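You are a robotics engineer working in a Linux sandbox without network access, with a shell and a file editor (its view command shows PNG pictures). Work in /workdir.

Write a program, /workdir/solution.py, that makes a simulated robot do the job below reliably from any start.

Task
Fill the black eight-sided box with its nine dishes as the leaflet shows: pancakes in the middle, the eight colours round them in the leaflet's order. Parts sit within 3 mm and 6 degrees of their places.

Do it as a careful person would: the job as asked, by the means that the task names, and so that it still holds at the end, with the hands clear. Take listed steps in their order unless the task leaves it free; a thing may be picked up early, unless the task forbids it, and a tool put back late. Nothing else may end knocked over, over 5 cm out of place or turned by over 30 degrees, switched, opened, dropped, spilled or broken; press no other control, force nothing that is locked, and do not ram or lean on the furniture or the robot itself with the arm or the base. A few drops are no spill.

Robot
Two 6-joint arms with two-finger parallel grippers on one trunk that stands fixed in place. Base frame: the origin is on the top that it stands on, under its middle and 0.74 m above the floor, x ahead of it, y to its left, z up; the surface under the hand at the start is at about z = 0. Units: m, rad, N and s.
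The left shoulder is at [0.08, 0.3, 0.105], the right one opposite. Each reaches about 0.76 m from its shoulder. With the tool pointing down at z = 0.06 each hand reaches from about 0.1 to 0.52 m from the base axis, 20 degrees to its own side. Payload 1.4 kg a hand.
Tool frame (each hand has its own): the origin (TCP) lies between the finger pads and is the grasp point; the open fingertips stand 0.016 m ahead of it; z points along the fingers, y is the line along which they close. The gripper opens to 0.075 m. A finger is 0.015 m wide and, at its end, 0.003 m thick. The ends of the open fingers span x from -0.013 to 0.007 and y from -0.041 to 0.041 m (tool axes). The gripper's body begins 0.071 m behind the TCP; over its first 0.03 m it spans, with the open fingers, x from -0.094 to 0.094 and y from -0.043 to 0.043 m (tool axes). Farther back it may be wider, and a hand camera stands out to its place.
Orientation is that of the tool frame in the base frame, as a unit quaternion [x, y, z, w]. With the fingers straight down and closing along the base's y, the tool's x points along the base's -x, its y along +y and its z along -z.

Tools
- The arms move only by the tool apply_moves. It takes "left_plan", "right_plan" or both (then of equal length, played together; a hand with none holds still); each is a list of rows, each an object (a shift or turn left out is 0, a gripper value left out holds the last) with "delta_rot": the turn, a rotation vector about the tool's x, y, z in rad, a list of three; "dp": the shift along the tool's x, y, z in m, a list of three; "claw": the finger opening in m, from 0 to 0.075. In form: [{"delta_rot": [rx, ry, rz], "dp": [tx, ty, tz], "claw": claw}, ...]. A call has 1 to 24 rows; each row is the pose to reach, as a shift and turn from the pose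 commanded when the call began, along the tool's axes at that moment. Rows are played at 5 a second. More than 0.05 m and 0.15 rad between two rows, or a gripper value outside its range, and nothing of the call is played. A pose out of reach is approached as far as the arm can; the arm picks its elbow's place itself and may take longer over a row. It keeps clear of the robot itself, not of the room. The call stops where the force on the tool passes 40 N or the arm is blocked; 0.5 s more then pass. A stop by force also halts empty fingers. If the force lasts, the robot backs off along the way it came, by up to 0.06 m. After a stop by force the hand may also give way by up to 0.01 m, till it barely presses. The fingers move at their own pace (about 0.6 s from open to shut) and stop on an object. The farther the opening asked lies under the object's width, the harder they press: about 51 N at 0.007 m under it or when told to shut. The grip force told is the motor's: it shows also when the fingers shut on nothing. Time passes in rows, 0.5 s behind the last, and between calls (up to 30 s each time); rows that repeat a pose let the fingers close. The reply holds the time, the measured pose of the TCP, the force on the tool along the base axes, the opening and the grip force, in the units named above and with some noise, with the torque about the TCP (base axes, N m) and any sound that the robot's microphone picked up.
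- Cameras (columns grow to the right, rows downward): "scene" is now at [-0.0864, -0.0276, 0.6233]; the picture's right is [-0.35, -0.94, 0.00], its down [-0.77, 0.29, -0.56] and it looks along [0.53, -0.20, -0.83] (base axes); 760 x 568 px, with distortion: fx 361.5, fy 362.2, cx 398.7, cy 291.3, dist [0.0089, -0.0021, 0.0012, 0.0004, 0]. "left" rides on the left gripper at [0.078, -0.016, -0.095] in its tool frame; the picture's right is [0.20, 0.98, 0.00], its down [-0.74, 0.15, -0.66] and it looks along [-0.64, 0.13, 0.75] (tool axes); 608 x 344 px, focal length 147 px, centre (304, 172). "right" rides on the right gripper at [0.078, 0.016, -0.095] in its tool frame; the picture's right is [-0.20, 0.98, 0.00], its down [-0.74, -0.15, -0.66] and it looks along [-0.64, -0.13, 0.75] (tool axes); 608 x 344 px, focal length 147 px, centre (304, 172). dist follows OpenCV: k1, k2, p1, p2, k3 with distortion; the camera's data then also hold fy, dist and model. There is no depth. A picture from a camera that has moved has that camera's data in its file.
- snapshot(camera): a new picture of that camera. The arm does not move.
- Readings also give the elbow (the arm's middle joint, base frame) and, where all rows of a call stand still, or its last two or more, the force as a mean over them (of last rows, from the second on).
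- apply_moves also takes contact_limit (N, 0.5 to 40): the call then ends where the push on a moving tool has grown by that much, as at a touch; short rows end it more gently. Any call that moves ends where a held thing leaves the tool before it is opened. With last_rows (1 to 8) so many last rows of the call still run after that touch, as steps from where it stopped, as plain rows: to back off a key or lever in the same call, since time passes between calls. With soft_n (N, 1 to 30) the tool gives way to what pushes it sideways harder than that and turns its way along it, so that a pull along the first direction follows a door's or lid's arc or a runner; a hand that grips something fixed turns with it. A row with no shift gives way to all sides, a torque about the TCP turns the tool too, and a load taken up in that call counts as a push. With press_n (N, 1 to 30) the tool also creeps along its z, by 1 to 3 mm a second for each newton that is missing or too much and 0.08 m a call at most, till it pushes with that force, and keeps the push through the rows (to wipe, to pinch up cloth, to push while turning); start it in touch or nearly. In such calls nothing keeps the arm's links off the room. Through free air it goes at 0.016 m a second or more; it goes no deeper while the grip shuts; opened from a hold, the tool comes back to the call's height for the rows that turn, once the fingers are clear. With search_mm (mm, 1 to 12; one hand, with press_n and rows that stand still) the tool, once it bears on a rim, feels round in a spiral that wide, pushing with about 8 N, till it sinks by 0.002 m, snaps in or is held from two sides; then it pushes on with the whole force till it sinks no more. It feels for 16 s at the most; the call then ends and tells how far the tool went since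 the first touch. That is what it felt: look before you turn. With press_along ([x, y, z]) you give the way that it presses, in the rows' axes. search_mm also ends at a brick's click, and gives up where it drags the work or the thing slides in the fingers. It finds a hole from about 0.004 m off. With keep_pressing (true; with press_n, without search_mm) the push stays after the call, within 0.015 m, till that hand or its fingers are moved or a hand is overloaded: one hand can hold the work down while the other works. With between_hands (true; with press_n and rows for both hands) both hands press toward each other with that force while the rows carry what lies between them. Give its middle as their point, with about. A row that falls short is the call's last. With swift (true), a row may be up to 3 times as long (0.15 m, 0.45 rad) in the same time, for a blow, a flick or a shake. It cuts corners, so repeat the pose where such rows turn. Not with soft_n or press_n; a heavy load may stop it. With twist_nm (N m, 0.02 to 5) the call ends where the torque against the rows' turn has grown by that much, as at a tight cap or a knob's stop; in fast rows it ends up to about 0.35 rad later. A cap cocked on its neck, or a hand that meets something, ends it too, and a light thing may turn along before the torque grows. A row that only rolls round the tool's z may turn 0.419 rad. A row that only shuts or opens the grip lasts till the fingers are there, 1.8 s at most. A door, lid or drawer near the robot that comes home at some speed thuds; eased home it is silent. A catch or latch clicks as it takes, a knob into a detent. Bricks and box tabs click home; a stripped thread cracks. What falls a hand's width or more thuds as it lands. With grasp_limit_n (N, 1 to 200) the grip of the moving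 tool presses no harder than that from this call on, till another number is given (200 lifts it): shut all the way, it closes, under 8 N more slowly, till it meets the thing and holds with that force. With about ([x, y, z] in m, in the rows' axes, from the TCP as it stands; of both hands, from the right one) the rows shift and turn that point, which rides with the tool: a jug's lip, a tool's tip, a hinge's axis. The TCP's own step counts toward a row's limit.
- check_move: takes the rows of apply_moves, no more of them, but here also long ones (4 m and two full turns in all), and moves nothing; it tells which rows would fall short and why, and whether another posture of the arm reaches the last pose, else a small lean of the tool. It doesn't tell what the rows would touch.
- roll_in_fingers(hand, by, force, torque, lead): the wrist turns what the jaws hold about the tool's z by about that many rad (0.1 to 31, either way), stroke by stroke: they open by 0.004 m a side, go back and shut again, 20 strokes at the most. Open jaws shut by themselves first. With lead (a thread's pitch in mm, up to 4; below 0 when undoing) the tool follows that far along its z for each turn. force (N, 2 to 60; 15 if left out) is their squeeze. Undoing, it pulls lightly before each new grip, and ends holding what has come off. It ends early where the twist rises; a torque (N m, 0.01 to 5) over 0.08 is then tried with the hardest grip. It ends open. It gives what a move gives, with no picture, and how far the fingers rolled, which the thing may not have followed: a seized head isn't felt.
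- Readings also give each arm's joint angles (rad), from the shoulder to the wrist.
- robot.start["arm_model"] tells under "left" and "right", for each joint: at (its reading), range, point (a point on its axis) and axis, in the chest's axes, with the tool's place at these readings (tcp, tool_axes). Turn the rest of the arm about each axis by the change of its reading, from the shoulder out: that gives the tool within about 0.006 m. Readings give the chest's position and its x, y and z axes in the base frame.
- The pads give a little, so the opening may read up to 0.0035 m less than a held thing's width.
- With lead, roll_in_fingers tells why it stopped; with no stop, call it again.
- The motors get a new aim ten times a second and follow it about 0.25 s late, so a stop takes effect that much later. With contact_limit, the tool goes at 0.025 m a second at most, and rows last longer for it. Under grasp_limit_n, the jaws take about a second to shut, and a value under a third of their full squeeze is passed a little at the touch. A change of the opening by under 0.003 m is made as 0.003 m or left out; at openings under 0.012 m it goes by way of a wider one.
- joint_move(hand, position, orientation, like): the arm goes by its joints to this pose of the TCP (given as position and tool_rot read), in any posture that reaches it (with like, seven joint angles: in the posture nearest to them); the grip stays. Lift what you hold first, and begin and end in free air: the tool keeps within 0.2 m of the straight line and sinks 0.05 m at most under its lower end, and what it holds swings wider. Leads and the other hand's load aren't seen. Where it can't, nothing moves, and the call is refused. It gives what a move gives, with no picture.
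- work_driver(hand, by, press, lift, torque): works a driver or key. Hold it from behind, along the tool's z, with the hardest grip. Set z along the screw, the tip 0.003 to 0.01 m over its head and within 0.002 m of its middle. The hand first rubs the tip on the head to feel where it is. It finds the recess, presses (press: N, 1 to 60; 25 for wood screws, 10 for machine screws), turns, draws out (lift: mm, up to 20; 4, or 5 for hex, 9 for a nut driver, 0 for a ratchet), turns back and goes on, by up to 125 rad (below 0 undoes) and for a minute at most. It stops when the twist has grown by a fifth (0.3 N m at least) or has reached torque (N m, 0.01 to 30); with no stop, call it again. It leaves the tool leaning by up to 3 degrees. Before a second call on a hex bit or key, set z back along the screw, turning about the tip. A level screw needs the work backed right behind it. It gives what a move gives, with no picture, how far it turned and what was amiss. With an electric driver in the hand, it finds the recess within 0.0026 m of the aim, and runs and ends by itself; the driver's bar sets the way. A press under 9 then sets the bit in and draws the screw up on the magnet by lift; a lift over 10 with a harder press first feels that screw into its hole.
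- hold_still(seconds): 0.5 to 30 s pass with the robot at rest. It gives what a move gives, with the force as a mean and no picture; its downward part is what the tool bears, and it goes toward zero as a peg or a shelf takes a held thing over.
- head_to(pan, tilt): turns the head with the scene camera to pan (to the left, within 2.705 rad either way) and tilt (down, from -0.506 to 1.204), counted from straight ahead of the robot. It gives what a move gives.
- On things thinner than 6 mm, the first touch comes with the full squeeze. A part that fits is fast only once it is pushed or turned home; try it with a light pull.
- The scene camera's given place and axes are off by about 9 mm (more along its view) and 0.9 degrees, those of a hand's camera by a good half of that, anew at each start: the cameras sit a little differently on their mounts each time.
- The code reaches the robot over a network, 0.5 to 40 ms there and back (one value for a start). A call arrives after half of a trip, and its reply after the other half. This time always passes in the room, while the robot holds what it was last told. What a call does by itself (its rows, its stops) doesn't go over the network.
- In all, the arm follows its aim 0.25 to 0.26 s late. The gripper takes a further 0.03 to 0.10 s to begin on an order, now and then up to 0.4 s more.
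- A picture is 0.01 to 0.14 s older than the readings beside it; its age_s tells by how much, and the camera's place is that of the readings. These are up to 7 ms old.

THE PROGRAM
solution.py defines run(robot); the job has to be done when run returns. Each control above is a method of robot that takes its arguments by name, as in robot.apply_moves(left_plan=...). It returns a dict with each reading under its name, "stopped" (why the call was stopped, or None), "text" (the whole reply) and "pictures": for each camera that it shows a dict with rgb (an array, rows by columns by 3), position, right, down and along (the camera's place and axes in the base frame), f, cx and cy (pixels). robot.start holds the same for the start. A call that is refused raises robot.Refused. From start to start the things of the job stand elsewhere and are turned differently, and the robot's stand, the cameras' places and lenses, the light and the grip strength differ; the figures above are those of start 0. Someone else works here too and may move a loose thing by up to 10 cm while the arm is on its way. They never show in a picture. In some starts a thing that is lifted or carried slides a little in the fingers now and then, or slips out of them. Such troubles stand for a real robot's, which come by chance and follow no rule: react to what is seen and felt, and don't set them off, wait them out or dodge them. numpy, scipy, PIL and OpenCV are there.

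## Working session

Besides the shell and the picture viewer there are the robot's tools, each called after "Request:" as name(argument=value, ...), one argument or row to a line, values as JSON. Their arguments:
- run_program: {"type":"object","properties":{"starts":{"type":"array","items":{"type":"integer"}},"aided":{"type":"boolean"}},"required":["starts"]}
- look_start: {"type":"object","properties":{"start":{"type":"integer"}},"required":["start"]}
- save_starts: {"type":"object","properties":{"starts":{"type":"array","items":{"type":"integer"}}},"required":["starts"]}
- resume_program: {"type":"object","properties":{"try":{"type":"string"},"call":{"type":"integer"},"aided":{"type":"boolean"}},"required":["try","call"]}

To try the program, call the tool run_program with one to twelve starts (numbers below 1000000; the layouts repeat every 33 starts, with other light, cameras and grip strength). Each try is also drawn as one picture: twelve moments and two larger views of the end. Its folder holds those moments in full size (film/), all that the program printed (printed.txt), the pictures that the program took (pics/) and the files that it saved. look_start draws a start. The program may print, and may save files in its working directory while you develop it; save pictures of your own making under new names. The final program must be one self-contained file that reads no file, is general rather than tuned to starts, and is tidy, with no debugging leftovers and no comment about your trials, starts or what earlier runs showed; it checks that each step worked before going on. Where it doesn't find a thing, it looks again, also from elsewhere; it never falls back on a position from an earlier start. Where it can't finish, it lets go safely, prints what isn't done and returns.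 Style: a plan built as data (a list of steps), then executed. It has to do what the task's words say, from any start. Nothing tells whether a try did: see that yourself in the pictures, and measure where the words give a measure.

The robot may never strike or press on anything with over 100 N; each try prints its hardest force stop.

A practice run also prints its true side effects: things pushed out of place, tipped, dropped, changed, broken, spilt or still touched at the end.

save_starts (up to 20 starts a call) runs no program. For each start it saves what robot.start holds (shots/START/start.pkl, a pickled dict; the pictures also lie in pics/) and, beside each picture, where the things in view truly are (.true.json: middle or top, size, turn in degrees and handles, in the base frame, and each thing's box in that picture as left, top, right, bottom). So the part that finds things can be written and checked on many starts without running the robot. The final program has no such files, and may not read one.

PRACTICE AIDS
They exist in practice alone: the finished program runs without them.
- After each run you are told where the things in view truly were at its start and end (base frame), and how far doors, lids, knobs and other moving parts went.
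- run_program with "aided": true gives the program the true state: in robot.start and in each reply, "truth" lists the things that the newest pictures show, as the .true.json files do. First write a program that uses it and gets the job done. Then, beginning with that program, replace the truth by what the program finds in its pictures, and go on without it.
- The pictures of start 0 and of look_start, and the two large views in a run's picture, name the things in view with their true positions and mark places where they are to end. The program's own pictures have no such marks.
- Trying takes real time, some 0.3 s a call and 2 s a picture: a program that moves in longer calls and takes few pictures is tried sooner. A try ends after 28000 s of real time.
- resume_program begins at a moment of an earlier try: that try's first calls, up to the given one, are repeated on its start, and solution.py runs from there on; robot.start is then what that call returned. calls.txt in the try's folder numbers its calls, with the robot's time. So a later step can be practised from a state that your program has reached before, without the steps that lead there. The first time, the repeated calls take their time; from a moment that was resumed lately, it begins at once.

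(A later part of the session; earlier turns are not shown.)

```bash
cd /workdir; cat src/d_arm.py; cat src/z_debug.py src/zz_drop.txt
```

```text
# ---------------------------------------------------------------- arms

DOWN = np.diag([-1.0, 1.0, -1.0, 1.0])


class Arm:
    """Brings a tool to true poses.

    The joints stick and trail their aims. So each aim leads by the lag that the joint has shown,
    and last errors are trimmed with as few joints as will do.
    """
    LAG = np.array([3.5, 9, 8, 4, 6, 5]) / 1000
    SCATTER = np.array([2, 3, 3, 2, 2.5, 2.5]) / 1000
    SUBSETS = [list(s) for n in range(1, 7) for s in itertools.combinations(range(6), n)]

    def __init__(self, robot, world, hand):
        self.robot, self.world, self.hand, self.chain = robot, world, hand, world.chain[hand]
        self.lag = {1: self.LAG.copy(), -1: -self.LAG}
        self.aim, self.claw = None, OPEN

    @property
    def joints(self):
        return self.world.joints[self.hand]

    def tool(self):
        return self.world.where(self.hand)

    def read(self, reply):
        q = np.array(reply[self.hand + '_joint angles'])[Chain.JOINTS]
        T, J = self.chain.forward(q)
        miss = at(inv(T), reply[self.hand + '_position'])
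        self.world.moved(self.hand, q + J[:3].T @ np.linalg.solve(J[:3] @ J[:3].T + 0.003 * np.eye(3), miss))
        self.world.width[self.hand] = reply[self.hand + '_width']

    def solve(self, T, margin=0.08):
        """The joint readings at which the tool truly has this pose, or None."""
        base, offsets, wrist, play = (self.world.value[self.hand, part] for part in ('base', 'offsets', 'wrist', 'play'))
        T = inv(base) @ T @ inv(wrist @ play)
        bearing, distance = self.chain.polar(T)
        roll, sign = wrap(bearing - yaw_of(T @ DOWN)), self.chain.axes[0, 2]
        if not 0.1 < distance < 0.53 or abs(roll) > 2.3:
            return None
        q = self.chain.inverse(T, np.array([sign * bearing, 0.5, 1.4, 1.2, np.pi / 2, sign * roll]))
        if q is None:
            return None
        q = q - offsets
        room = np.minimum(q - self.chain.limits[:, 0], self.chain.limits[:, 1] - q).min()
        return q if room > margin and q[2] + offsets[2] > 0.27 + margin else None

    def play(self, aims):
        """Send joint aims as rows. After a stop the commanded pose is unknown and is set afresh."""
        for first in range(0, len(aims), 24):
            part = np.clip(aims[first:first + 24], self.chain.limits[:, 0] + 0.005, self.chain.limits[:, 1] - 0.005)
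            back = inv(self.chain.forward(self.aim)[0])
            rows = [twist(back @ self.chain.forward(aim)[0]) for aim in part]
            rows = [{'dp': row[:3].tolist(), 'delta_rot': row[3:].tolist(), 'claw': self.claw} for row in rows]
            reply = self.robot.apply_moves(**{self.hand + '_plan': rows})
            self.read(reply)
            self.aim = part[-1]
            if reply['stopped'] or np.abs(self.aim - self.joints).max() > 0.08:
                self.aim = None
                raise Trouble(f"the {self.hand} arm stopped: {reply['stopped'] or 'it fell short'}")

    def ready(self):
        if self.aim is None:
            T = raised(self.chain.forward(self.joints)[0], 0.002)
            like = np.insert(self.joints, 2, 0.0).tolist()
            turned = Rotation.from_matrix(T[:3, :3]).as_quat().tolist()
            self.read(self.robot.joint_move(hand=self.hand, position=T[:3, 3].tolist(), orientation=turned, like=like))
            self.aim = self.chain.inverse(T, self.joints)

    def lead(self, q, way):
        return q + np.where(way > 0, self.lag[1], self.lag[-1])

    def move(self, aims, way):
        """Play aims, and learn the lag of the joints that went the given way."""
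        before = self.joints
        self.play(aims + aims[-1:] * 2)
        for sign, lag in self.lag.items():
            went = (sign * way > 0) & (sign * (self.joints - before) > 0.003)
            lag[went] += 0.15 * np.clip(self.aim - self.joints - lag, -0.006, 0.006)[went]

    def go(self, T, pace=0.03):
        """Go to a pose in a straight line that bends round the arm's base, at so many m a row."""
        self.ready()
        start, end = self.joints, self.solve(T, 0.02)
        if end is None:
            raise Trouble(f'the {self.hand} arm does not reach')
        A, B = self.chain.forward(start)[0], self.chain.forward(end)[0]
        nearest = min(self.chain.polar(A)[1], self.chain.polar(B)[1], 0.22)
        size = np.linalg.norm(B[:3, 3] - A[:3, 3]) / pace, np.abs(end - start).sum() / (4.5 * pace)
        shares = np.linspace(0, 1, int(1.25 * max(size)) + 2)[1:]
        aims, aim, last, way = [], self.aim, start, np.zeros(6)
        for share in shares - 0.25 * np.sin(2 * np.pi * shares) / (2 * np.pi):
            q = start + share * (end - start)
            C = pose(self.chain.forward(q)[0][:3, :3], A[:3, 3] + share * (B[:3, 3] - A[:3, 3]))
            bearing, distance = self.chain.polar(C)
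            C[:2, 3] += max(0, nearest - distance) * np.array([np.cos(bearing), np.sin(bearing)])
            straight = self.chain.inverse(C, q)
            q = q if straight is None else straight
            way = np.where(np.abs(q - last) > 0.002, q - last, way)
            last = np.where(np.abs(q - last) > 0.002, q, last)
            aim = np.where(way != 0, self.lead(q, way), aim)
            aims.append(aim)
        self.move(aims, way)

    def miss(self, T, point):
        """The tool's error against a pose, and its rates, as shifts of a dish about this point."""
        tool = self.world.estimate(self.hand)
        weights = np.array([1, 1, 0.6, 0.025, 0.025, 0.04])
        rates = adjoint(inv(point)) @ tool.rates[:, self.world.rows[self.hand, 'offsets']]
        return weights * twist(inv(tool.pose @ point) @ T @ point), weights[:, None] * rates

    def trim(self, T, point, tolerance, tries=6):
        """Nudge joints till the readings put the tool at this pose. Tells if it had to move."""
        self.ready()
        for attempt in range(tries):
            error, J = self.miss(T, point)
            if np.linalg.norm(error) < tolerance:
                return attempt > 0
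            scatter = (J * J).sum(0) * self.SCATTER ** 2
            best, step = np.inf, None
            for subset in self.SUBSETS:
                change = np.linalg.lstsq(J[:, subset], error, rcond=None)[0]
                change = np.sign(change) * np.maximum(np.abs(change), 0.003)
                cost = np.sum((error - J[:, subset] @ change) ** 2) + scatter[subset].sum()
                if cost < best:
                    best, step = cost, np.zeros(6)
                    step[subset] = change
            step *= min(1, 0.04 / np.abs(step).max())
            aim = self.lead(self.joints + step, step)
            stuck = (np.sign(step) * (aim - self.aim) < 0.002) & (np.abs(self.aim - self.joints) < 0.025)
            aim = np.where(stuck, self.aim + 0.002 * np.sign(step), aim)
            self.move([np.where(step != 0, aim, self.aim)], step)
        return True

    def grip(self, claw, rows=4):
        """Set the fingers' opening, and tell what it has become."""
        self.ready()
        self.claw = claw
        self.play([self.aim] * rows)
        return self.world.width[self.hand]




# ---------------------------------------------------------------- development only
import pickle, time, traceback
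np.set_printoptions(precision=2, suppress=True, linewidth=200)
LOG, TRUTH, COUNT = [], {}, dict(calls=0, pics=0, t=0.0)
TRUE_NAMES = {'eight-sided lacquer box': 'box', 'tray of five dishes': 'left tray', 'tray of four dishes': 'right tray'}


def note(*words):
    LOG.append(('note', '[%d %.0fs] ' % (COUNT['calls'], COUNT['t']) + ' '.join(map(str, words))))


class Spy:
    def __init__(self, robot):
        self.robot, self.start, self.Refused = robot, robot.start, robot.Refused

    def __getattr__(self, name):
        def call(**kw):
            COUNT['calls'] += 1
            try:
                reply = getattr(self.robot, name)(**kw)
            except self.Refused as e:
                COUNT['calls'] -= 1
                note('TROUBLE REFUSED', name, e)
                raise
            COUNT['t'] = reply.get('t', COUNT['t'])
            COUNT['pics'] += name == 'snapshot'
            TRUTH.clear()
            for t in reply.get('truth') or []:
                TRUTH[TRUE_NAMES.get(t['name'], t['name'].replace(' dish', ''))] = t
            if reply.get('stopped'):
                note('STOPPED', reply['stopped'], '|', reply.get('text', '')[:300])
            LOG.append(('call', COUNT['calls'], name, kw, {k: v for k, v in reply.items() if k not in ('pictures', 'text')}))
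            return reply
        return call


def wrap_method(cls, name, after=None, before=None):
    inner = getattr(cls, name)
    def outer(self, *a, **kw):
        memo = before(self, *a, **kw) if before else None
        out = inner(self, *a, **kw)
        if after:
            after(self, memo, out, *a, **kw)
        return out
    setattr(cls, name, outer)


def state(w):
    return dict(misses=dict(w.misses), vacated=list(w.vacated), value=dict(w.value), carrier=dict(w.carrier), lost=set(w.lost), joints=dict(w.joints), width=dict(w.width), cov=w.cov.astype(np.float32))


FITS = []
plain_fit = fit
def fit(*a, **kw):
    FITS[:] = [plain_fit(*a, **kw)] + FITS[:2]
    return FITS[0]


def before_measure(w, camera, name, found):
    noise = w.noise(name, found)
    guess, J = w.seen_from(camera, name)
    miss = twist(inv(guess) @ found.pose) + found.rest
    chi = miss @ np.linalg.solve(J @ w.cov @ J.T + noise, miss)
    if chi > 30 and name in SHAPES:
        note('  UPSET', name, w.carrier[name], 'q %.2f chi %.0f' % (found.quality, chi), miss * [1e3, 1e3, 1e3, 57, 57, 57])
    LOG.append(('measure', COUNT['calls'], camera, name, found.quality, chi, miss, np.sqrt(np.diag(noise)), found.length))


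def after_observe(w, memo, out, view, camera, wanted=(), most=4):
    LOG.append(('seen', COUNT['calls'], camera, {n: w.where(n) for n in w.known() + list(HANDS)}, dict(TRUTH), out, dict(w.carrier)))


wrap_method(World, 'measure', before=before_measure)
wrap_method(World, 'track', after=lambda w, m, out, view, camera, name, *a, **kw: out or note('  no fit', camera, name, ['%.2f' % f.quality for f in FITS[:3 if a and a[0] else 1]], '%.0f' % FITS[0].length))
wrap_method(World, 'observe', after_observe, lambda w, view, camera, wanted=(), most=4: LOG.append(('state', COUNT['calls'], camera, wanted, state(w))))
wrap_method(World, 'search', after=lambda w, m, out, view, camera: note('search', camera, 'still lost', sorted(w.lost)))
wrap_method(Arm, 'move', before=lambda a, aims, way: (a.joints, a.aim), after=lambda a, m, out, aims, way: LOG.append(('move', COUNT['calls'], a.hand, m[0], m[1], np.array(aims), way, a.joints)))
wrap_method(Job, 'steer', before=lambda *a, **kw: COUNT['calls'], after=lambda j, m, out, hand, goal, point, tol, *a, **kw: note('  steer %.1f/%.1f' % (out * 1e3, tol * 1e3), j.arms[hand].miss(goal(), point())[0] * 1e3, 'calls', COUNT['calls'] - m))
wrap_method(Job, 'pick', before=lambda j, name, hand, grasp: note('PICK', name, hand, 'lean %.0f' % np.degrees(lean_of(grasp @ DOWN)), 'at', j.world.where(name)[:3, 3] * 1e3))
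wrap_method(Job, 'lower', before=lambda j, name, hand, target, stages: note('LOWER', name, j.world.in_box(target(0)), target(0)[:2, 3] * 1e3, 'in hand', twist(inv(grasps(SHAPES[name])[0]) @ inv(j.world.value[name]))[:3] * 1e3, 'lean %.1f' % np.degrees(lean_of(j.world.value[name] @ DOWN))))
wrap_method(World, 'lose', before=lambda w, *names: names and note('  LOSE', names))
wrap_method(Arm, 'grip', after=lambda a, m, out, *x: note('  grip', a.claw, out))
wrap_method(Job, 'release', after=lambda j, m, out, name, hand: note('RELEASED', name, j.world.carrier[name], np.array(j.planner.error(name)) * [1e3, 1e3, 57.3], j.planner.seated(name)))
wrap_method(Job, 'calibrate', after=lambda j, m, out, hand, over: note('CAL', hand, 'offsets', j.world.value[hand, 'offsets'] * 1e3, 'base', twist(j.world.value[hand, 'base']) * 1e3, 'mount', twist(inv(j.world.mount[hand]) @ j.world.value[hand, 'mount']) * 1e3))
plain_init = Trouble.__init__
def noisy_init(self, *a):
    note('TROUBLE', *a)
    plain_init(self, *a)
Trouble.__init__ = noisy_init
plain_run = run
wrap_method(World, 'search_fallen', after=lambda w, m, out, shots, name: note('FALLEN', len(shots), name, 'not found' if name in w.lost else 'FOUND', at(w.where(name), SHAPES[name].middle) * 1e3, round(np.degrees(lean_of(w.where(name)))), round(np.degrees(np.arctan2(-w.where(name)[1, 1], -w.where(name)[0, 1]))), 'true', [v for k, v in TRUTH.get(name, {}).items() if k in ('centre', 'tilt', 'yaw')]))


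def run(robot):
    t0, c0 = time.time(), time.process_time()
    LOG.append(('start', robot.start))
    try:
        plain_run(Spy(robot))
    except Exception:
        note(traceback.format_exc())
        print(traceback.format_exc()[-150:])
    print(COUNT, 'real %.0f cpu %.0f' % (time.time() - t0, time.process_time() - c0), 'troubles', sum('TROUBLE' in e[1] for e in LOG if e[0] == 'note'))
    open('notes.txt', 'w').write('\n'.join(e[1] for e in LOG if e[0] == 'note') + '\n')
    pickle.dump(LOG, open('log.pkl', 'wb'))


# practice only: lets dishes go on their way, to try the recovery
DROP = dict(carries=0, drops=0)
plain_lower = Job.lower
def lower(job, name, hand, target, stages):
    rng = DROP.setdefault('rng', np.random.default_rng(int(abs(job.robot.start['right_force'][1]) * 1e3 + abs(job.robot.start['right_position'][0]) * 1e5 + job.robot.start['pictures']['scene']['f'] * 100)))
    DROP.setdefault('first', rng.integers(0, 8))
    arm, world = job.arms[hand], job.world
    if world.in_box(target(0)) and lean_of(world.where(name)) < 0.2:
        DROP['carries'] += 1
        if DROP['carries'] > DROP['first'] and DROP.get('last') != name and DROP['drops'] < 3:
            DROP['last'] = name
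            DROP['drops'] += 1
            plain_play, share = arm.play, rng.uniform(0.25, 1.0)
            def play(aims):
                del arm.play
                k = int(share * (len(aims) - 2))
                part = np.array(aims[:k + 2][-21:])
                if k + 2 > 21:
                    plain_play(aims[:k + 2 - 21])
                back = inv(arm.chain.forward(arm.aim)[0])
                rows = [twist(back @ arm.chain.forward(aim)[0]) for aim in part]
                rows = [{'dp': row[:3].tolist(), 'delta_rot': row[3:].tolist(), 'claw': arm.claw if i < len(rows) - 3 else 0.068} for i, row in enumerate(rows)]
                arm.read(job.robot.apply_moves(**{hand + '_plan': rows + rows[-1:] * 3}))
                arm.aim = part[-1]
                note('DROPPED', name, 'share %.2f' % share, arm.tool()[:3, 3] * 1e3)
                raise Trouble('dropped on purpose')
            job.rise(hand)
            arm.play = play
    return plain_lower(job, name, hand, target, stages)
Job.lower = lower
```

```bash
cd /workdir; sed -n 1,290p src/e_job.py
```

```text
# ---------------------------------------------------------------- the job

# The leaflet's steps. The dishes of one step may go in any order, and those of earlier steps stay due.
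FIRST_FOUR = ('red pepper', 'red cabbage', 'beef', 'carrot')
NEXT_FOUR = ('black mushroom', 'radish', 'egg yolk', 'cucumber')
PLAN = [
    ('survey', DISHES),
    ('fill', FIRST_FOUR),
    ('fill', FIRST_FOUR + NEXT_FOUR),
    ('check', RING),
    ('fill', DISHES),
    ('check', DISHES),
]
SETBACKS = 12

# Places to look from, and to wait at: bearing and distance from the arm's base, and the hand's roll.
OUTLOOKS = [('right', -35, 0.27, 0), ('right', -10, 0.3, 75), ('right', 20, 0.26, 0), ('right', 55, 0.28, 0),
            ('right', 35, 0.31, -75), ('right', -50, 0.3, -60), ('left', -35, 0.33, 0), ('left', -45, 0.25, 60)]
REST = {'left': (10, 0.3, 0), 'right': (-25, 0.28, 0)}


MOST_LEAN = np.radians(58)


@lru_cache(maxsize=None)
def grasps(shape):
    """Tool poses in a dish's frame that close across two parallel walls, upright or leaning a little.

    Upright fingers stand a little off the middle, so that their slanted backs clear the next dish in the box.
    """
    yaws = np.arange(0, 2 * np.pi, min(shape.period, np.pi)) + np.pi / 2
    tips = [flat(z=shape.top - GRIP_DEPTH, yaw=yaw) @ DOWN for yaw in yaws]
    return [tip @ flat(aside) @ pose(turn([0, -np.radians(tilt), 0])) @ flat(*-FINGERTIP)
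            for tilt, aside in ((0, 0.004), (8, 0.002), (15, 0.0)) for tip in tips]


@lru_cache(maxsize=None)
def spare_grasps(shape):
    """Tool poses for a dish that lies awry: one finger flat on any of its faces, from any side."""
    normals = normals_of(shape.outline)
    yaws = np.unique(np.degrees(np.arctan2(*np.vstack([normals, -normals]).T)).round(1) % 360)
    frames = [flat(yaw=-np.radians(yaw)) for yaw in yaws] + [pose(turn([side * np.pi / 2, 0, 0])) for side in (1, -1)]
    found = []
    for frame, tilt in itertools.product(frames, np.arange(0, 2 * np.pi, np.pi / 12)):
        axes = frame @ pose(turn([0, tilt, 0]))
        points = at(inv(axes), shape.skin)
        sides = points[:, 1].min(), points[:, 1].max()
        face = min((points[np.abs(points[:, 1] - side) < 0.001] for side in sides), key=len)
        depth = face[:, 2].min() + 0.016
        found.append(axes @ flat(face[face[:, 2] < depth, 0].mean(), np.mean(sides), depth) @ flat(*-FINGERTIP))
    return [grasp for grasp in found if grasp[2, 2] < 0.01]


def width_across(shape, grasp):
    return np.ptp(at(inv(grasp), shape.skin)[:, 1])


def set_down(shape, grasp):
    """The height over its cell from which a dish is let go, with the fingertips still over the things round it."""
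    return max(0.0013, shape.top - at(grasp, FINGERTIP)[2] - 0.0105)


def carried(shape, T):
    """The pose above this one in which a dish passes over the others."""
    return raised(T, max(CARRY_HEIGHT - shape.bottom(T), 0.04))


def backed(tool, by):
    return tool @ flat(z=-by)


def righted(shape, spot, grasp):
    """A dish's pose on a spot, as upright as this grasp allows. From there it settles by itself."""
    up = -(spot @ grasp)[:3, 2]
    lean = np.clip(np.arccos(min(up[2], 1)) - np.radians(25), 0, np.radians(35))
    T = pose(turn(lean * np.cross(up, [0, 0, 1]) / (np.hypot(*up[:2]) + 1e-9)) @ spot[:3, :3], spot[:3, 3])
    return raised(T, spot[2, 3] - shape.bottom(T))


class Planner:
    """Chooses how to take each dish and where to put it."""

    def __init__(self, world, arms):
        self.world, self.arms = world, arms

    def first_cell(self):
        """Which cell is the carrot's: the far one, unless the dishes in the box say otherwise."""
        votes = [round(-yaw_of(self.world.where('box')) / BOX.period) % 8]
        for index, name in enumerate(RING):
            if name in self.world.known() and self.world.carrier[name] == 'box':
                T = self.world.value[name]
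                cell = round(yaw_of(T) / BOX.period)
                if np.linalg.norm((inv(flat(yaw=cell * BOX.period)) @ T)[:2, 3] - [CELL_RADIUS, 0]) < 0.006:
                    votes += [(cell + index) % 8] * 2
        return np.bincount(votes).argmax()

    def cell(self, name, out=0.0):
        """A dish's place in the table's frame, or a place so much farther out."""
        if name == 'pancake':
            return self.world.where('box') @ flat(z=BOX_FLOOR)
        return self.world.where('box') @ CELLS[self.first_cell() - RING.index(name)] @ flat(out)

    def error(self, name):
        """How far a dish is from its place: level shift, height, and turn."""
        off = inv(self.cell(name)) @ self.world.where(name)
        return np.hypot(*off[:2, 3]), abs(off[2, 3]), max(abs(wrap(yaw_of(off), SHAPES[name].period)), lean_of(off))

    def seated(self, name):
        if name not in self.world.known() or self.world.carrier[name] != 'box':
            return False
        return np.all(self.error(name) < np.array([0.0022, 0.002, np.radians(4)]))

    @staticmethod
    def opening(name, T, grasp, obstacles):
        """The widest opening round a dish at which the hand is clear of the obstacles and the trays' rims, or None."""
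        for more, room in ((0.02, 0.004), (0.014, 0.003), (0.009, 0.001)):
            claw = round(min(width_across(SHAPES[name], grasp) + more, OPEN), 3)
            skin = at(T @ grasp, hand_skin(claw))
            if skin[:, 2].min() > TRAY_RIM and intrusion(skin, obstacles, room) == 0:
                return claw
        return None

    def feasible(self, name, hand, T, grasp, obstacles, margin=0.08):
        """Whether a hand can take or leave a dish at this pose with this grasp."""
        tools = carried(SHAPES[name], T) @ grasp, T @ grasp
        return (lean_of(T @ grasp @ DOWN) < MOST_LEAN
                and all(self.arms[hand].solve(tool, margin) is not None for tool in tools)
                and self.opening(name, T, grasp, obstacles) is not None)

    def strain(self, hand, tool):
        """Orders grasps by their lean, and then by the wrist's roll."""
        roll = wrap(self.arms[hand].chain.polar(tool)[0] - yaw_of(tool @ DOWN))
        return 30 * lean_of(tool @ DOWN) + abs(roll)

    def seating(self, name, grasp, margin=0.08):
        """The turn about the upright with which the right hand can seat a dish held so, or None."""
        cell, obstacles = self.cell(name), self.world.standing(name)
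        if lean_of(grasp @ DOWN) > 0.38 or self.world.clash(SHAPES[name], cell, name) > 0.004:
            return None
        cell = raised(cell, set_down(SHAPES[name], grasp) - 0.0013)
        turns = [flat(yaw=yaw) for yaw in np.arange(0, 2 * np.pi - 0.01, SHAPES[name].period)]
        turns.sort(key=lambda T: self.strain('right', cell @ T @ grasp))
        return next((T for T in turns if self.feasible(name, 'right', cell @ T, grasp, obstacles, margin)), None)

    def spots(self, name):
        """Free poses for a dish on the trays: roomy ones near it and well in reach come first."""
        shape, here, found = SHAPES[name], self.world.where(name), []
        outlines = [footprint(other.outline, T) for other, T in self.world.standing(name)]
        for floor in self.world.tray_floors():
            grid = np.mgrid[-0.12:0.12:0.006, -0.12:0.12:0.006].reshape(2, -1).T + floor.mean(0)
            grid = grid[outside(floor, grid) < -0.02]
            stretch = np.linalg.norm(grid - self.arms['right'].chain.points[0, :2], axis=1)
            effort = np.linalg.norm(grid - here[:2, 3], axis=1) + 3 * np.maximum(np.abs(stretch - 0.27) - 0.1, 0)
            for yaw in np.arange(0, 2 * np.pi, np.pi / 12):
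                own = footprint(shape.outline, flat(yaw=yaw))
                inside = -outside(floor, grid[:, None] + own).max(1, initial=-1)
                room = np.min([inside + 0.011] + [gap(own, outline, grid) for outline in outlines], axis=0)
                cost = effort - 20 * np.minimum(room, 0.02)
                free = (inside > 0.002) & (room > 0.005) & (stretch < 0.46)
                found += [(cost[i], *grid[i], yaw) for i in np.nonzero(free)[0]]
        found.sort()
        return (flat(x, y, TRAY_FLOOR, yaw) for _, x, y, yaw in found[:300] + found[300::11])

    def stopovers(self, name):
        """The spots from which the right hand can take a dish on to its cell."""
        obstacles = self.world.standing(name)
        onward = [grasp for grasp in grasps(SHAPES[name]) if self.seating(name, grasp) is not None]
        for spot in self.spots(name) if onward else ():
            easy = (grasp for grasp in onward if self.strain('right', spot @ grasp) < 1.8)
            if any(self.feasible(name, 'right', spot, grasp, obstacles) for grasp in easy):
                yield spot

    def takes(self, name, hand, choice=grasps):
        """The grasps with which a hand can take a dish where it is, the easiest first."""
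        obstacles, here = self.world.standing(name), self.world.where(name)
        found = [grasp for grasp in choice(SHAPES[name]) if self.feasible(name, hand, here, grasp, obstacles)]
        return sorted(found, key=lambda grasp: self.strain(hand, here @ grasp) + 30 * lean_of(grasp @ DOWN))

    def direct(self, name):
        """The hands and grasps that take a dish straight to its cell."""
        return ((name, 'right', grasp) for grasp in self.takes(name, 'right') if self.seating(name, grasp) is not None)

    def relay(self, name, choice=grasps):
        """The hands and grasps that take a dish to a stopover."""
        obstacles = self.world.standing(name)
        for hand in reversed(HANDS):
            takes = self.takes(name, hand, choice)[:16]
            for spot, grasp in ((spot, grasp) for spot in (self.stopovers(name) if takes else ()) for grasp in takes):
                if self.feasible(name, hand, righted(SHAPES[name], spot, grasp), grasp, obstacles):
                    yield name, hand, grasp

    def strays(self, names):
        return [name for name in self.world.known(names) if not self.world.on_tray(name) and not self.seated(name)]

    def next_take(self, waiting):
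        """The dish to take next, with a hand and a grasp, or None.

        One that has gone astray comes first. Where none can be taken, a close neighbour is moved aside.
        """
        world, waiting = self.world, self.strays(waiting) or waiting
        upright = [name for name in waiting if not world.tipped(name)]
        neighbours = [other for other in world.known(DISHES) if world.on_tray(other) and any(
            name != other and gap(world.outline(name), world.outline(other)) < 0.016 for name in waiting)]
        ways = itertools.chain(map(self.direct, upright), map(self.relay, upright + neighbours),
                               (self.relay(name, spare_grasps) for name in waiting))
        return next(itertools.chain.from_iterable(ways), None)

    def spot_for(self, name, hand, grasp):
        """Where to put down a dish that is held so: at a stopover if there is one."""
        obstacles = self.world.standing(name)
        poses = (righted(SHAPES[name], spot, grasp) for spot in itertools.chain(self.stopovers(name), self.spots(name)))
        return next((T for T in poses if self.feasible(name, hand, T, grasp, obstacles, 0.05)), None)


class Job:
    def __init__(self, robot):
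        self.robot, self.world = robot, World(robot.start)
        self.arms = {hand: Arm(robot, self.world, hand) for hand in HANDS}
        self.planner = Planner(self.world, self.arms)
        self.calibrated, self.view, self.taken, self.origin = set(), None, None, None
        self.random = np.random.default_rng(0)

    # ---- moving about

    def outlook(self, hand, bearing, distance, roll, height=0.125):
        """A pose high over the table, leaning as little as the arm allows."""
        arm = self.arms[hand]
        frame = flat(*arm.chain.points[0, :2], 0, np.radians(bearing)) @ flat(distance, 0, height)
        poses = [frame @ pose(turn([0, -lean, 0])) @ flat(yaw=np.radians(roll)) @ DOWN for lean in (0, 0.15, 0.3, 0.45)]
        return next((T for T in poses if arm.solve(T) is not None), poses[0])

    def viewpoints(self, name, count=7):
        """Hands and poses that give a good view of a thing's last place: from above, and then from all sides."""
        place, options = flat(*self.world.where(name)[:2, 3]), []
        corners = at(place, prism(oblong(0.08, 0.08), 0, 0.06))
        for hand, aside, distance, roll in itertools.product(
                HANDS, range(-48, 49, 12), (0.21, 0.26, 0.31, 0.36), range(-105, 106, 35)):
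            T = self.outlook(hand, np.degrees(self.arms[hand].chain.polar(place)[0]) + aside, distance, roll)
            camera, body = T @ self.world.mount[hand], (hand_shape(OPEN), inv(self.world.mount[hand]))
            framed = len(self.view.visible(at(inv(camera), corners), [body])) == len(corners)
            if framed and np.linalg.norm((camera - place)[:2, 3]) < 0.19 and self.arms[hand].solve(T) is not None:
                options.append((hand, T, (camera - place)[:2, 3] + self.random.normal(0, 0.005, 2)))
        cameras = np.array([camera for _, _, camera in options]).reshape(-1, 2)
        merit = 1 - np.linalg.norm(cameras, axis=1)
        for _ in range(min(count, len(options))):
            hand, T, camera = options[merit.argmax()]
            merit = np.minimum(merit, np.linalg.norm(cameras - camera, axis=1))
            yield hand, T

    def overlook(self, hand, name, aside=0.0, out=0.0, roll=0.0):
        """Bring a hand high over a thing."""
        bearing, distance = self.arms[hand].chain.polar(self.world.where(name))
        self.travel(hand, self.outlook(hand, np.degrees(bearing) + aside, np.clip(distance + out, 0.22, 0.36), roll))

    def held(self, hand):
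        return next((name for name in self.world.known(DISHES) if self.world.carrier[name] == hand), None)

    def rise(self, hand, height=CARRY_HEIGHT):
        """Lift what the hand holds straight up over the dishes, or draw the empty fingers back as high."""
        arm, name = self.arms[hand], self.held(hand)
        low = SHAPES[name].bottom(self.world.where(name)) if name else at(arm.tool(), FINGERTIP)[2] - 0.02
        if low < height - 0.008:
            back = 0 if name else height - low
            way = np.r_[-back * arm.tool()[:2, 2], height - low]
            poses = (flat(*share * way) @ arm.tool() for share in (1, 0.85, 0.7, 0.5))
            arm.go(next((T for T in poses if arm.solve(T, 0.02) is not None), arm.tool()), 0.012)

    def travel(self, hand, T):
        """Go over the dishes to a pose, with the other hand out of the way."""
        other = HANDS[hand == 'left']
        if np.linalg.norm(self.arms[other].tool()[:2, 3] - T[:2, 3]) < 0.3:
            self.rest(other)
        self.rise(hand)
        self.arms[hand].go(T)

    def rest(self, hand):
        self.rise(hand)
        self.arms[hand].go(self.outlook(hand, *REST[hand]))

    # ---- looking

    def look(self, camera, *wanted, most=4):
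        self.view = View(self.robot.snapshot(camera=camera)['pictures'][camera])
        return self.world.observe(self.view, camera, wanted, most)

    def watch(self, hand, *wanted):
        """Take a picture that has to show the wanted things."""
        self.insist(wanted, self.look(hand, *wanted))

    def insist(self, wanted, seen):
```

```bash
cd /workdir; sed -n 290,560p src/e_job.py
```

```text
    def insist(self, wanted, seen):
        unseen = set(wanted) - seen
        if unseen:
            self.world.lose(*(name for name in unseen if self.world.carrier[name] not in HANDS))
            raise Trouble('lost sight of: ' + ', '.join(sorted(unseen)))

    def scan(self, camera, *wanted):
        """Look at all that a picture shows, and search it for what is lost. Tells what was seen."""
        seen = self.look(camera, *wanted, most=len(SHAPES))
        if camera in HANDS:
            self.world.review(self.view, camera, seen)
        lost = set(self.world.lost)
        self.world.search(self.view, camera)
        return (seen - lost) | (lost - self.world.lost)

    def calibrate(self, hand, over):
        """Learn the errors of an arm and its camera from views of the fingers and of known things."""
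        for aside, out, roll, claw in ((0, 0.03, 0, OPEN), (10, -0.03, 70, 0.055), (-10, 0.03, -70, 0.03), (0, 0, 0, OPEN)):
            self.arms[hand].claw = claw
            self.overlook(hand, over, aside, out, roll)
            view = View(self.robot.snapshot(camera=hand)['pictures'][hand])
            fingers = self.world.track(view, hand, hand)
            if self.world.observe(view, hand, ('box', over), most=6) and fingers:
                self.calibrated.add(hand)
        if hand not in self.calibrated:
            raise Trouble(f'the {hand} camera shows nothing known')

    def peer(self, hand, T):
        """Bring a hand to a pose, and search its camera's picture if that can be calibrated."""
        known = self.world.known()
        if hand not in self.calibrated and known:
            self.calibrate(hand, min(known, key=lambda name: self.arms[hand].chain.polar(self.world.where(name))[1]))
        self.travel(hand, T)
        if hand in self.calibrated:
            self.scan(hand)

    def circle(self, name):
        """Look at a lost dish's last place from more and more sides, till it is found."""
        shots = []
        for hand, T in self.viewpoints(name):
            self.peer(hand, T)
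            shots.append(self.world.shot(self.view, hand))
            if name in self.world.lost:
                self.world.search_fallen(shots, name)
            if name not in self.world.lost:
                return

    def find(self, *names):
        """Search for lost things from where the hands are, round where they were, and then from place to place."""
        def missing():
            return self.world.lost.intersection(names)

        for hand in reversed(HANDS):
            if missing() and hand in self.calibrated:
                self.rise(hand)
                self.scan(hand)
        for name in DISHES:
            if name in missing() and name in self.world.value:
                self.circle(name)
        for hand, *place in OUTLOOKS:
            if missing():
                self.scan('scene')
            if missing():
                self.peer(hand, self.outlook(hand, *place + self.random.uniform(-1, 1, 3) * [8, 0.02, 20]))
        return not missing()

    def require(self, *names):
        if not self.find(*names):
            raise Trouble('cannot find: ' + ', '.join(sorted(self.world.lost & set(names))))

    # ---- handling a dish

    def steer(self, hand, goal, point, tolerance, wanted, pace=0.006, rounds=4):
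        """Bring the tool to a pose that is reckoned anew from each picture. Tells the last error."""
        arm = self.arms[hand]
        arm.go(goal(), pace)
        error = np.linalg.norm(arm.miss(goal(), point())[0])
        for _ in range(rounds):
            if error < 0.005:
                arm.trim(goal(), point(), 0.8 * tolerance)
            self.watch(hand, *wanted)
            error = np.linalg.norm(arm.miss(goal(), point())[0])
            if not tolerance < error < 0.005:
                break
        return error

    def pick(self, name, hand, grasp):
        arm, world, width = self.arms[hand], self.world, width_across(SHAPES[name], grasp)
        planned = world.where(name)
        arm.claw = self.planner.opening(name, planned, grasp, world.standing(name))
        self.travel(hand, carried(SHAPES[name], planned) @ grasp)
        planned = world.where(name)
        self.insist([name], self.scan(hand, name))
        if not world.faces_right(self.view, hand, name):
            world.lose(name)
            raise Trouble(f'the {name} faces another way')
        if np.any(np.abs(twist(inv(planned) @ world.where(name))) > spread(8, 8)):
            raise Trouble(f'the {name} has moved')
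        claw = self.planner.opening(name, world.where(name), grasp, world.standing(name))
        if claw is None:
            raise Trouble(f'no room for the fingers at the {name}')
        arm.claw, room = claw, (claw - width) / 2
        over = at(inv(grasp), SHAPES[name].skin)[:, 2].min()
        for height, tolerance in ((FINGERTIP[2] - over + 0.007, 0.35 * room), (0.0, 0.0014)):
            error = self.steer(hand, lambda: backed(world.where(name) @ grasp, height), lambda: inv(grasp),
                               tolerance, [name], 0.012)
            if error > max(0.7 * room, 0.003):
                raise Trouble(f'the fingers did not get round the {name}')
        reading = arm.grip(width - 0.015, 5)
        if not width - 0.005 < reading < width + 0.003:
            arm.grip(claw)
            raise Trouble(f'the grip on the {name} reads {reading * 1000:.0f} mm')
        if world.on_tray(name):
            world.vacated.append(world.outline(name))
        self.taken, self.origin = name, world.where(name)
        T = inv(grasp)
        T[[0, 2], 3] = (inv(arm.tool()) @ self.origin)[[0, 2], 3]
        world.put(name, hand, T, spread(0.8, 0.9))
        self.rise(hand)
        self.watch(hand, name)

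    def lower(self, name, hand, target, stages):
        """Carry the held dish over a target and let it down by stages: height, way outwards, tolerance."""
        world = self.world
        wanted = [name, 'box'] if world.in_box(target(0)) else [name]
        self.travel(hand, carried(SHAPES[name], target(stages[0][1])) @ inv(world.value[name]))
        self.insist(wanted, self.scan(hand, *wanted))
        if world.clash(SHAPES[name], target(0)) > 0.004:
            raise Trouble(f'the place for the {name} is taken')
        for height, out, tolerance in stages:
            world.loosen(name, spread(0.2, 0.4))
            error = self.steer(hand, lambda: raised(target(out), height) @ inv(world.value[name]),
                               lambda: world.value[name], tolerance, wanted, rounds=4 if height > 0.01 else 2)
            if error > max(2 * tolerance, 0.0025):
                raise Trouble(f'the {name} does not go down')

    def release(self, name, hand):
        arm, world = self.arms[hand], self.world
        T = world.where(name)
        arm.grip(min(world.width[hand] + 0.011, OPEN))
        world.stand(name, T, spread(1, 0.25, 1.5, 0.4))
        self.rise(hand)
        if world.carrier[name] == 'box':
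            world.loosen('box', spread(0.5, 0, 0.4, 0))
        self.watch(hand, name)

    def set_aside(self, name, hand):
        spot = self.planner.spot_for(name, hand, inv(self.world.value[name]))
        if spot is None:
            return self.put_back(name, hand)
        self.lower(name, hand, lambda out: spot, [(0.012, 0, 0.002), (0.001, 0, 0.0015)])
        return self.release(name, hand)

    def put_back(self, name, hand):
        """Let the held dish down where it was taken, till it stands or the arm stops."""
        grasp = inv(self.world.value[name])
        self.travel(hand, carried(SHAPES[name], self.origin) @ grasp)
        with suppress(Trouble):
            self.arms[hand].go(raised(self.origin, 0.002) @ grasp, 0.005)
        self.release(name, hand)

    def deliver(self, name, hand, due):
        """Seat the held dish if it is due, or put it down where it can be taken in a way that allows that."""
        turned = self.planner.seating(name, inv(self.world.value[name]), 0.04) if due and hand == 'right' else None
        if turned is None:
            return self.set_aside(name, hand)
        last = set_down(SHAPES[name], inv(self.world.value[name]))
        stages = [(WEDGE_TOP + 0.002, 0.003, 0.0012), (BOX_TOP - BOX_FLOOR + 0.001, -0.0004, 0.001), (last, 0, 0.0012)]
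        self.lower(name, hand, lambda out: self.planner.cell(name, out) @ turned, stages)
        return self.release(name, hand)

    def advance(self, names):
        """Take the next step towards the box with one of these dishes."""
        self.require('box')
        for hand in HANDS:
            if self.held(hand):
                return self.deliver(self.held(hand), hand, self.held(hand) in names)
        for name in sorted(names, key=lambda name: name != self.taken):
            if not self.planner.strays(names):
                self.require(name)
        waiting = [name for name in self.world.known(names) if not self.planner.seated(name)]
        take = self.planner.next_take(waiting)
        if take:
            name, hand, grasp = take
            return self.pick(name, hand, grasp) if hand in self.calibrated else self.calibrate(hand, name)
        for name in waiting:
            self.overlook('right', name)
            self.world.lose(name)
            self.scan('right')
        if waiting:
            raise Trouble('no way to the box for: ' + ', '.join(waiting))

    def recover(self):
        """Note what the fingers have lost, put back what they hold out of sight, and lift both hands clear."""
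        for hand, arm in self.arms.items():
            name = self.held(hand)
            if name and arm.grip(arm.claw) < arm.claw + 0.006:
                self.world.lose(name)
                self.rise(hand, CARRY_HEIGHT + 0.025)
                arm.grip(OPEN)
            self.rise(hand)
            if self.held(hand) and name not in self.look(hand, name):
                self.put_back(name, hand)

    # ---- the plan's steps

    def survey(self, names):
        self.require('box')
        self.calibrate('right', 'box')
        self.find(*names)

    def fill(self, names):
        for _ in range(50):
            if all(self.planner.seated(name) for name in names):
                return
            self.advance(names)
        raise Trouble('the dishes do not stay in their places')

    def check(self, names):
        """Look at the whole box afresh, from more sides if need be, and put right what is not in its place."""
        self.require('box')
        for name in self.world.known(names):
            self.world.loosen(name, spread(0.4, 0.2, 0.6, 0.2))
        unseen = set(names)
        for roll in (0, 70, -70):
            if unseen:
                self.overlook('right', 'box', roll=roll)
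                unseen -= self.scan('right', 'box', *self.world.known(names))
        self.world.lose(*unseen)
        self.fill(names)

    def perform(self, step, names):
        """Carry out a step of the plan, and take it up again after each setback."""
        for setbacks in itertools.count():
            try:
                if setbacks:
                    self.recover()
                return getattr(self, step)(names)
            except (Trouble, self.robot.Refused):
                if setbacks == SETBACKS:
                    raise

    def withdraw(self):
        """Put down what is still held, and take the hands clear."""
        for hand in sorted(self.calibrated):
            with suppress(Trouble, self.robot.Refused):
                if self.held(hand):
                    self.put_back(self.held(hand), hand)
            with suppress(Trouble, self.robot.Refused):
                self.rest(hand)


def run(robot):
    job = Job(robot)
    try:
        for step, names in PLAN:
            job.perform(step, names)
    except (Trouble, robot.Refused) as trouble:
        undone = [name for name in DISHES if not job.planner.seated(name)]
        print(f"Gave up: {trouble}. Not seen in place: {', '.join(undone) or 'none'}.")
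    job.withdraw()
```

```bash
cd /workdir; cat tmp/t63.py tmp/mkfallen.py tmp/new.py; cat tmp/t22.py tmp/t50.py
```

```text
src=open('/workdir/tmp/t60.py').read();exec(src[src.index("def load"):src.index("if __name__")].join([src[:src.index("from scipy")],'']))
out=[]
for k,(run,name,place,shots,standing,truth) in enumerate(load()):
    if k%2!=int(sys.argv[1]): continue
    L=loadlog(run);shape=SHAPES[name];print(run,name,truth['centre'],truth['tilt'],truth['yaw'])
    calls=[s[4] for s in pickle.load(open('tmp/fallen.pkl','rb'))[k][3]]
    e=[e for e in L if e[0]=='state' and e[1]==calls[-1]][0];w=restore(L,e);w.put(name,'table',place,spread(3,3));w.lose(name)
    for n in range(1,len(shots)+1):
        t0=time.time();w.search_fallen(shots[:n],name);T=w.where(name)
        print('  ',n,'lost' if name in w.lost else 'FOUND',(at(T,shape.middle)*1e3).round(),'lean %3.0f yaw %4.0f'%(np.degrees(lean_of(T)),np.degrees(np.arctan2(-T[1,1],-T[0,1]))),'%.0fs'%(time.time()-t0),flush=True)
        if name not in w.lost: break
    out.append((run,name,calls[-1],T))
pickle.dump(out,open('tmp/fallen_found%s.pkl'%sys.argv[1],'wb'))
# collects the pictures taken round each fallen dish
exec(open('/workdir/tmp/new.py').read())
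cases=[]
for run,name,calls in (('011_start5','red pepper',(31,34,36,38,40,42,44)),('011_start5','red pepper',(83,85,87,90,92,94,96,98)),('011_start7','cucumber',(358,361,364,366,368,370,373)),('011_start7','cucumber',(411,413,418,421,423,425,426,427,428)),
    ('011_start1','beef',(158,161,164,167,169)),('011_start4','red cabbage',(59,61,63,65,67)),('011_start2','pancake',(458,460,462,466,471,474,477))):
    run='runs/'+run;L=loadlog(run);shots=[]
    for e in L:
        if e[0]=='state' and e[1] in calls and e[2]!='scene':
            w=restore(L,e);p=picture(run,e[1]);v=View(p)
            if not shots: place=w.where(name)
            w.lost.add(name);w.observe(v,e[2],(),9)
            shots.append((p,w.camera(e[2]).pose,{n:T for n,(s,T) in w.bodies(e[2]).items()},w.width[e[2]],e[1]))
    truth=[e[4][name] for e in L if e[0]=='seen' and e[1] in calls and name in e[4]][-1]
    cases.append((run,name,place,shots,{n:w.where(n) for n in w.known()},truth));print(run,name,len(shots),truth)
pickle.dump(cases,open('tmp/fallen.pkl','wb'))
import sys,os,pickle,json,time,glob; os.chdir('/workdir')
for f in sorted(glob.glob('src/[a-y]_*.py')): exec(compile(open(f).read(),f,'exec'))
np.set_printoptions(precision=2,suppress=True,linewidth=220)
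def allthings(i):
    d={}
    for j in ([i,i+33] if i<3 else [i]):
        for c in ['scene','left','right']:
            for t in json.load(open(f'shots/{j}/pics/000_{c}.true.json'))['things']: d[t['name'].replace(' dish','') if t['name'].endswith(' dish') else t['name']]=t
    return d
def save(name,im): cv2.imwrite('tmp/'+name+'.png',im[...,::-1])
def draw(view,bodies,scale=3,crop=None,gain=1.2):
    im=cv2.resize(np.clip(view.rgb*gain,0,255).astype(np.uint8),None,fx=scale,fy=scale,interpolation=cv2.INTER_CUBIC)
    for i in range(len(bodies)):
        E=Edges(view,[bodies[i]]+bodies[:i]+bodies[i+1:])
        if E.length:
            for m in E.middle[E.gain>=.5]: cv2.circle(im,tuple(np.round(((m+.5)*scale-.5)*16).astype(int)),12,(255,0,255),-1,cv2.LINE_AA,4)
    if crop: im=im[crop[1]*scale:crop[3]*scale,crop[0]*scale:crop[2]*scale]
    return im
from PIL import Image
def loadlog(run): return pickle.load(open(run+'/log.pkl','rb'))
def picture(run,call,cam):
    p=json.load(open(f'{run}/pics/{call:03d}_{cam}.json'));p=dict(p.get('camera',p)) if isinstance(p.get('camera'),dict) else p
    p['rgb']=np.array(Image.open(f'{run}/pics/{call:03d}_{cam}.png').convert('RGB'));return p
def restore(L,e):
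    w=World(L[0][1]);s=e[4]
    w.misses=dict(s.get('misses',{n:dict.fromkeys(DISHES,0.1) for n in DISHES}));w.vacated=s.get('vacated',[]);w.value=dict(s['value']);w.carrier=dict(s['carrier']);w.lost=set(s['lost']);w.joints=dict(s['joints']);w.width=dict(s['width']);w.cov=s['cov'].astype(float)
    w.cov+=np.eye(len(w.cov))*1e-11
    return w
def picture(run,call,cam=None):
    calls=[int(l.split()[0]) for l in open(run+'/calls.txt') if 'snapshot' in l]
    files=sorted((f for f in glob.glob(run+'/pics/*.png') if not os.path.basename(f).startswith('000')),key=lambda f:int(os.path.basename(f).split('_')[0]))
    f=files[calls.index(call)]
    p=json.load(open(f[:-4]+'.json'));p['rgb']=np.array(Image.open(f).convert('RGB'));p['file']=f;return p

_N={}
def picture(run,call,cam=None):
    if run not in _N: _N[run]={e[1]:i+1 for i,e in enumerate(e for e in loadlog(run) if e[0]=='call')}
    calls=[int(l.split()[0]) for l in open(run+'/calls.txt') if 'snapshot' in l]
    files=sorted((f for f in glob.glob(run+'/pics/*.png') if not os.path.basename(f).startswith('000')),key=lambda f:int(os.path.basename(f).split('_')[0]))
    f=files[calls.index(_N[run][call])]
    p=json.load(open(f[:-4]+'.json'));p['rgb']=np.array(Image.open(f).convert('RGB'));p['file']=f;return p
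# planning on all layouts with true poses
exec(open('/workdir/tmp/new.py').read())
TN={'eight-sided lacquer box': 'box', 'tray of five dishes': 'left tray', 'tray of four dishes': 'right tray'}
class R: pass
M=[]
for i in range(33):
    r=R();r.start=pickle.load(open(f'shots/{i}/start.pkl','rb'));j=Job(r);w=j.world;P=j.planner;th=allthings(i)
    for n,t in sorted(th.items(),key=lambda x:x[0] not in TN):
        n=TN.get(n,n)
        if n in SHAPES:
            y=np.radians(t['yaw']+90); y=wrap(y,np.pi/4) if n=='box' else y
            w.put(n,'table',flat(*t['centre'][:2],TRAY_FLOOR if n in DISHES else 0,y),spread(1,1))
    for n in w.known(DISHES):
        tr=min((t for k,t in th.items() if k.startswith('tray')),key=lambda t:abs(t['centre'][1]-w.where(n)[1,3]))
        M.append(-outside(footprint(oblong(.266,.196),flat(*tr['centre'][:2],0,np.radians(tr['yaw']+90))),w.outline(n)).max())
    out=[];t0=time.time()
    for step,names in PLAN:
        if step!='fill': continue
        for _ in range(20):
            waiting=[n for n in w.known(names) if not P.seated(n)]
            if not waiting: break
            mv=P.next_take(waiting)
            if mv is None: out.append('FAIL '+str(waiting));break
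            n,h,g=mv
            w.vacated.append(w.outline(n))
            w.put(n,h,inv(w.where(h))@w.where(n),spread(1,1))
            T=P.seating(n,g,0.04) if h=='right' and n in names else None
            T=P.cell(n)@T if T is not None else P.spot_for(n,h,g)
            w.stand(n,T,spread(1,1));out.append(n[-3:]+('' if w.carrier[n]=='box' else '*'+h[0])+('%.0f'%np.degrees(lean_of(g@DOWN)) if lean_of(g@DOWN)>.01 else ''))
    print(i,sorted(w.lost),' '.join(out),'%.0fs'%(time.time()-t0))
print(np.percentile(M,[0,1,5,25,50])*1e3)
# planning on all layouts with true poses
exec(open('/workdir/tmp/new.py').read())
TN={'eight-sided lacquer box': 'box', 'tray of five dishes': 'left tray', 'tray of four dishes': 'right tray'}
class R: pass
M=[]
rng=np.random.default_rng(int(sys.argv[1]));tot=0
for i in list(range(33))*2:
    r=R();r.start=pickle.load(open(f'shots/{i}/start.pkl','rb'));j=Job(r);w=j.world;P=j.planner;th=allthings(i)
    for n,t in sorted(th.items(),key=lambda x:x[0] not in TN):
        n=TN.get(n,n)
        if n in SHAPES:
            y=np.radians(t['yaw']+90); y=wrap(y,np.pi/4) if n=='box' else y
            w.put(n,'table',flat(*t['centre'][:2],TRAY_FLOOR if n in DISHES else 0,y),spread(1,1))
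    for n in w.known(DISHES):
        tr=min((t for k,t in th.items() if k.startswith('tray')),key=lambda t:abs(t['centre'][1]-w.where(n)[1,3]))
        M.append(-outside(footprint(oblong(.266,.196),flat(*tr['centre'][:2],0,np.radians(tr['yaw']+90))),w.outline(n)).max())
    while True:
        n=rng.choice(w.known(DISHES));T=w.where(n);a=rng.uniform(0,7);d=rng.uniform(.03,.1);T2=flat(d*np.cos(a),d*np.sin(a))@T@flat(yaw=rng.uniform(-.2,.2));o=footprint(SHAPES[n].outline,T2)
        tr=min((t for k,t in th.items() if k.startswith('tray')),key=lambda t:abs(t['centre'][1]-T[1,3]))
        if outside(footprint(oblong(.266,.196),flat(*tr['centre'][:2],0,np.radians(tr['yaw']+90))),o).max()<0 and all(gap(o,w.outline(k))>.008 for k in w.known(DISHES) if k!=n): break
    w.put(n,'table',T2,spread(1,1));moved=(str(n),T2[:2,3]*1e3,round(np.degrees(yaw_of(T2))))
    out=[];t0=time.time()
    for step,names in PLAN:
        if step!='fill': continue
        for _ in range(20):
            waiting=[n for n in w.known(names) if not P.seated(n)]
            if not waiting: break
            mv=P.next_take(waiting)
            if mv is None: out.append('FAIL '+str(waiting));break
            n,h,g=mv
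            w.vacated.append(w.outline(n))
            w.put(n,h,inv(w.where(h))@w.where(n),spread(1,1))
            T=P.seating(n,g,0.04) if h=='right' and n in names else None
            T=P.cell(n)@T if T is not None else P.spot_for(n,h,g)
            w.stand(n,T,spread(1,1));out.append(n[-3:]+('' if w.carrier[n]=='box' else '*'+h[0])+('%.0f'%np.degrees(lean_of(g@DOWN)) if lean_of(g@DOWN)>.01 else ''))
    tot+=len(out)
    if any('FAIL' in x for x in out) or len(out)>15: print(i,moved,sorted(w.lost),' '.join(out),'%.0fs'%(time.time()-t0))
print(tot/66)
```

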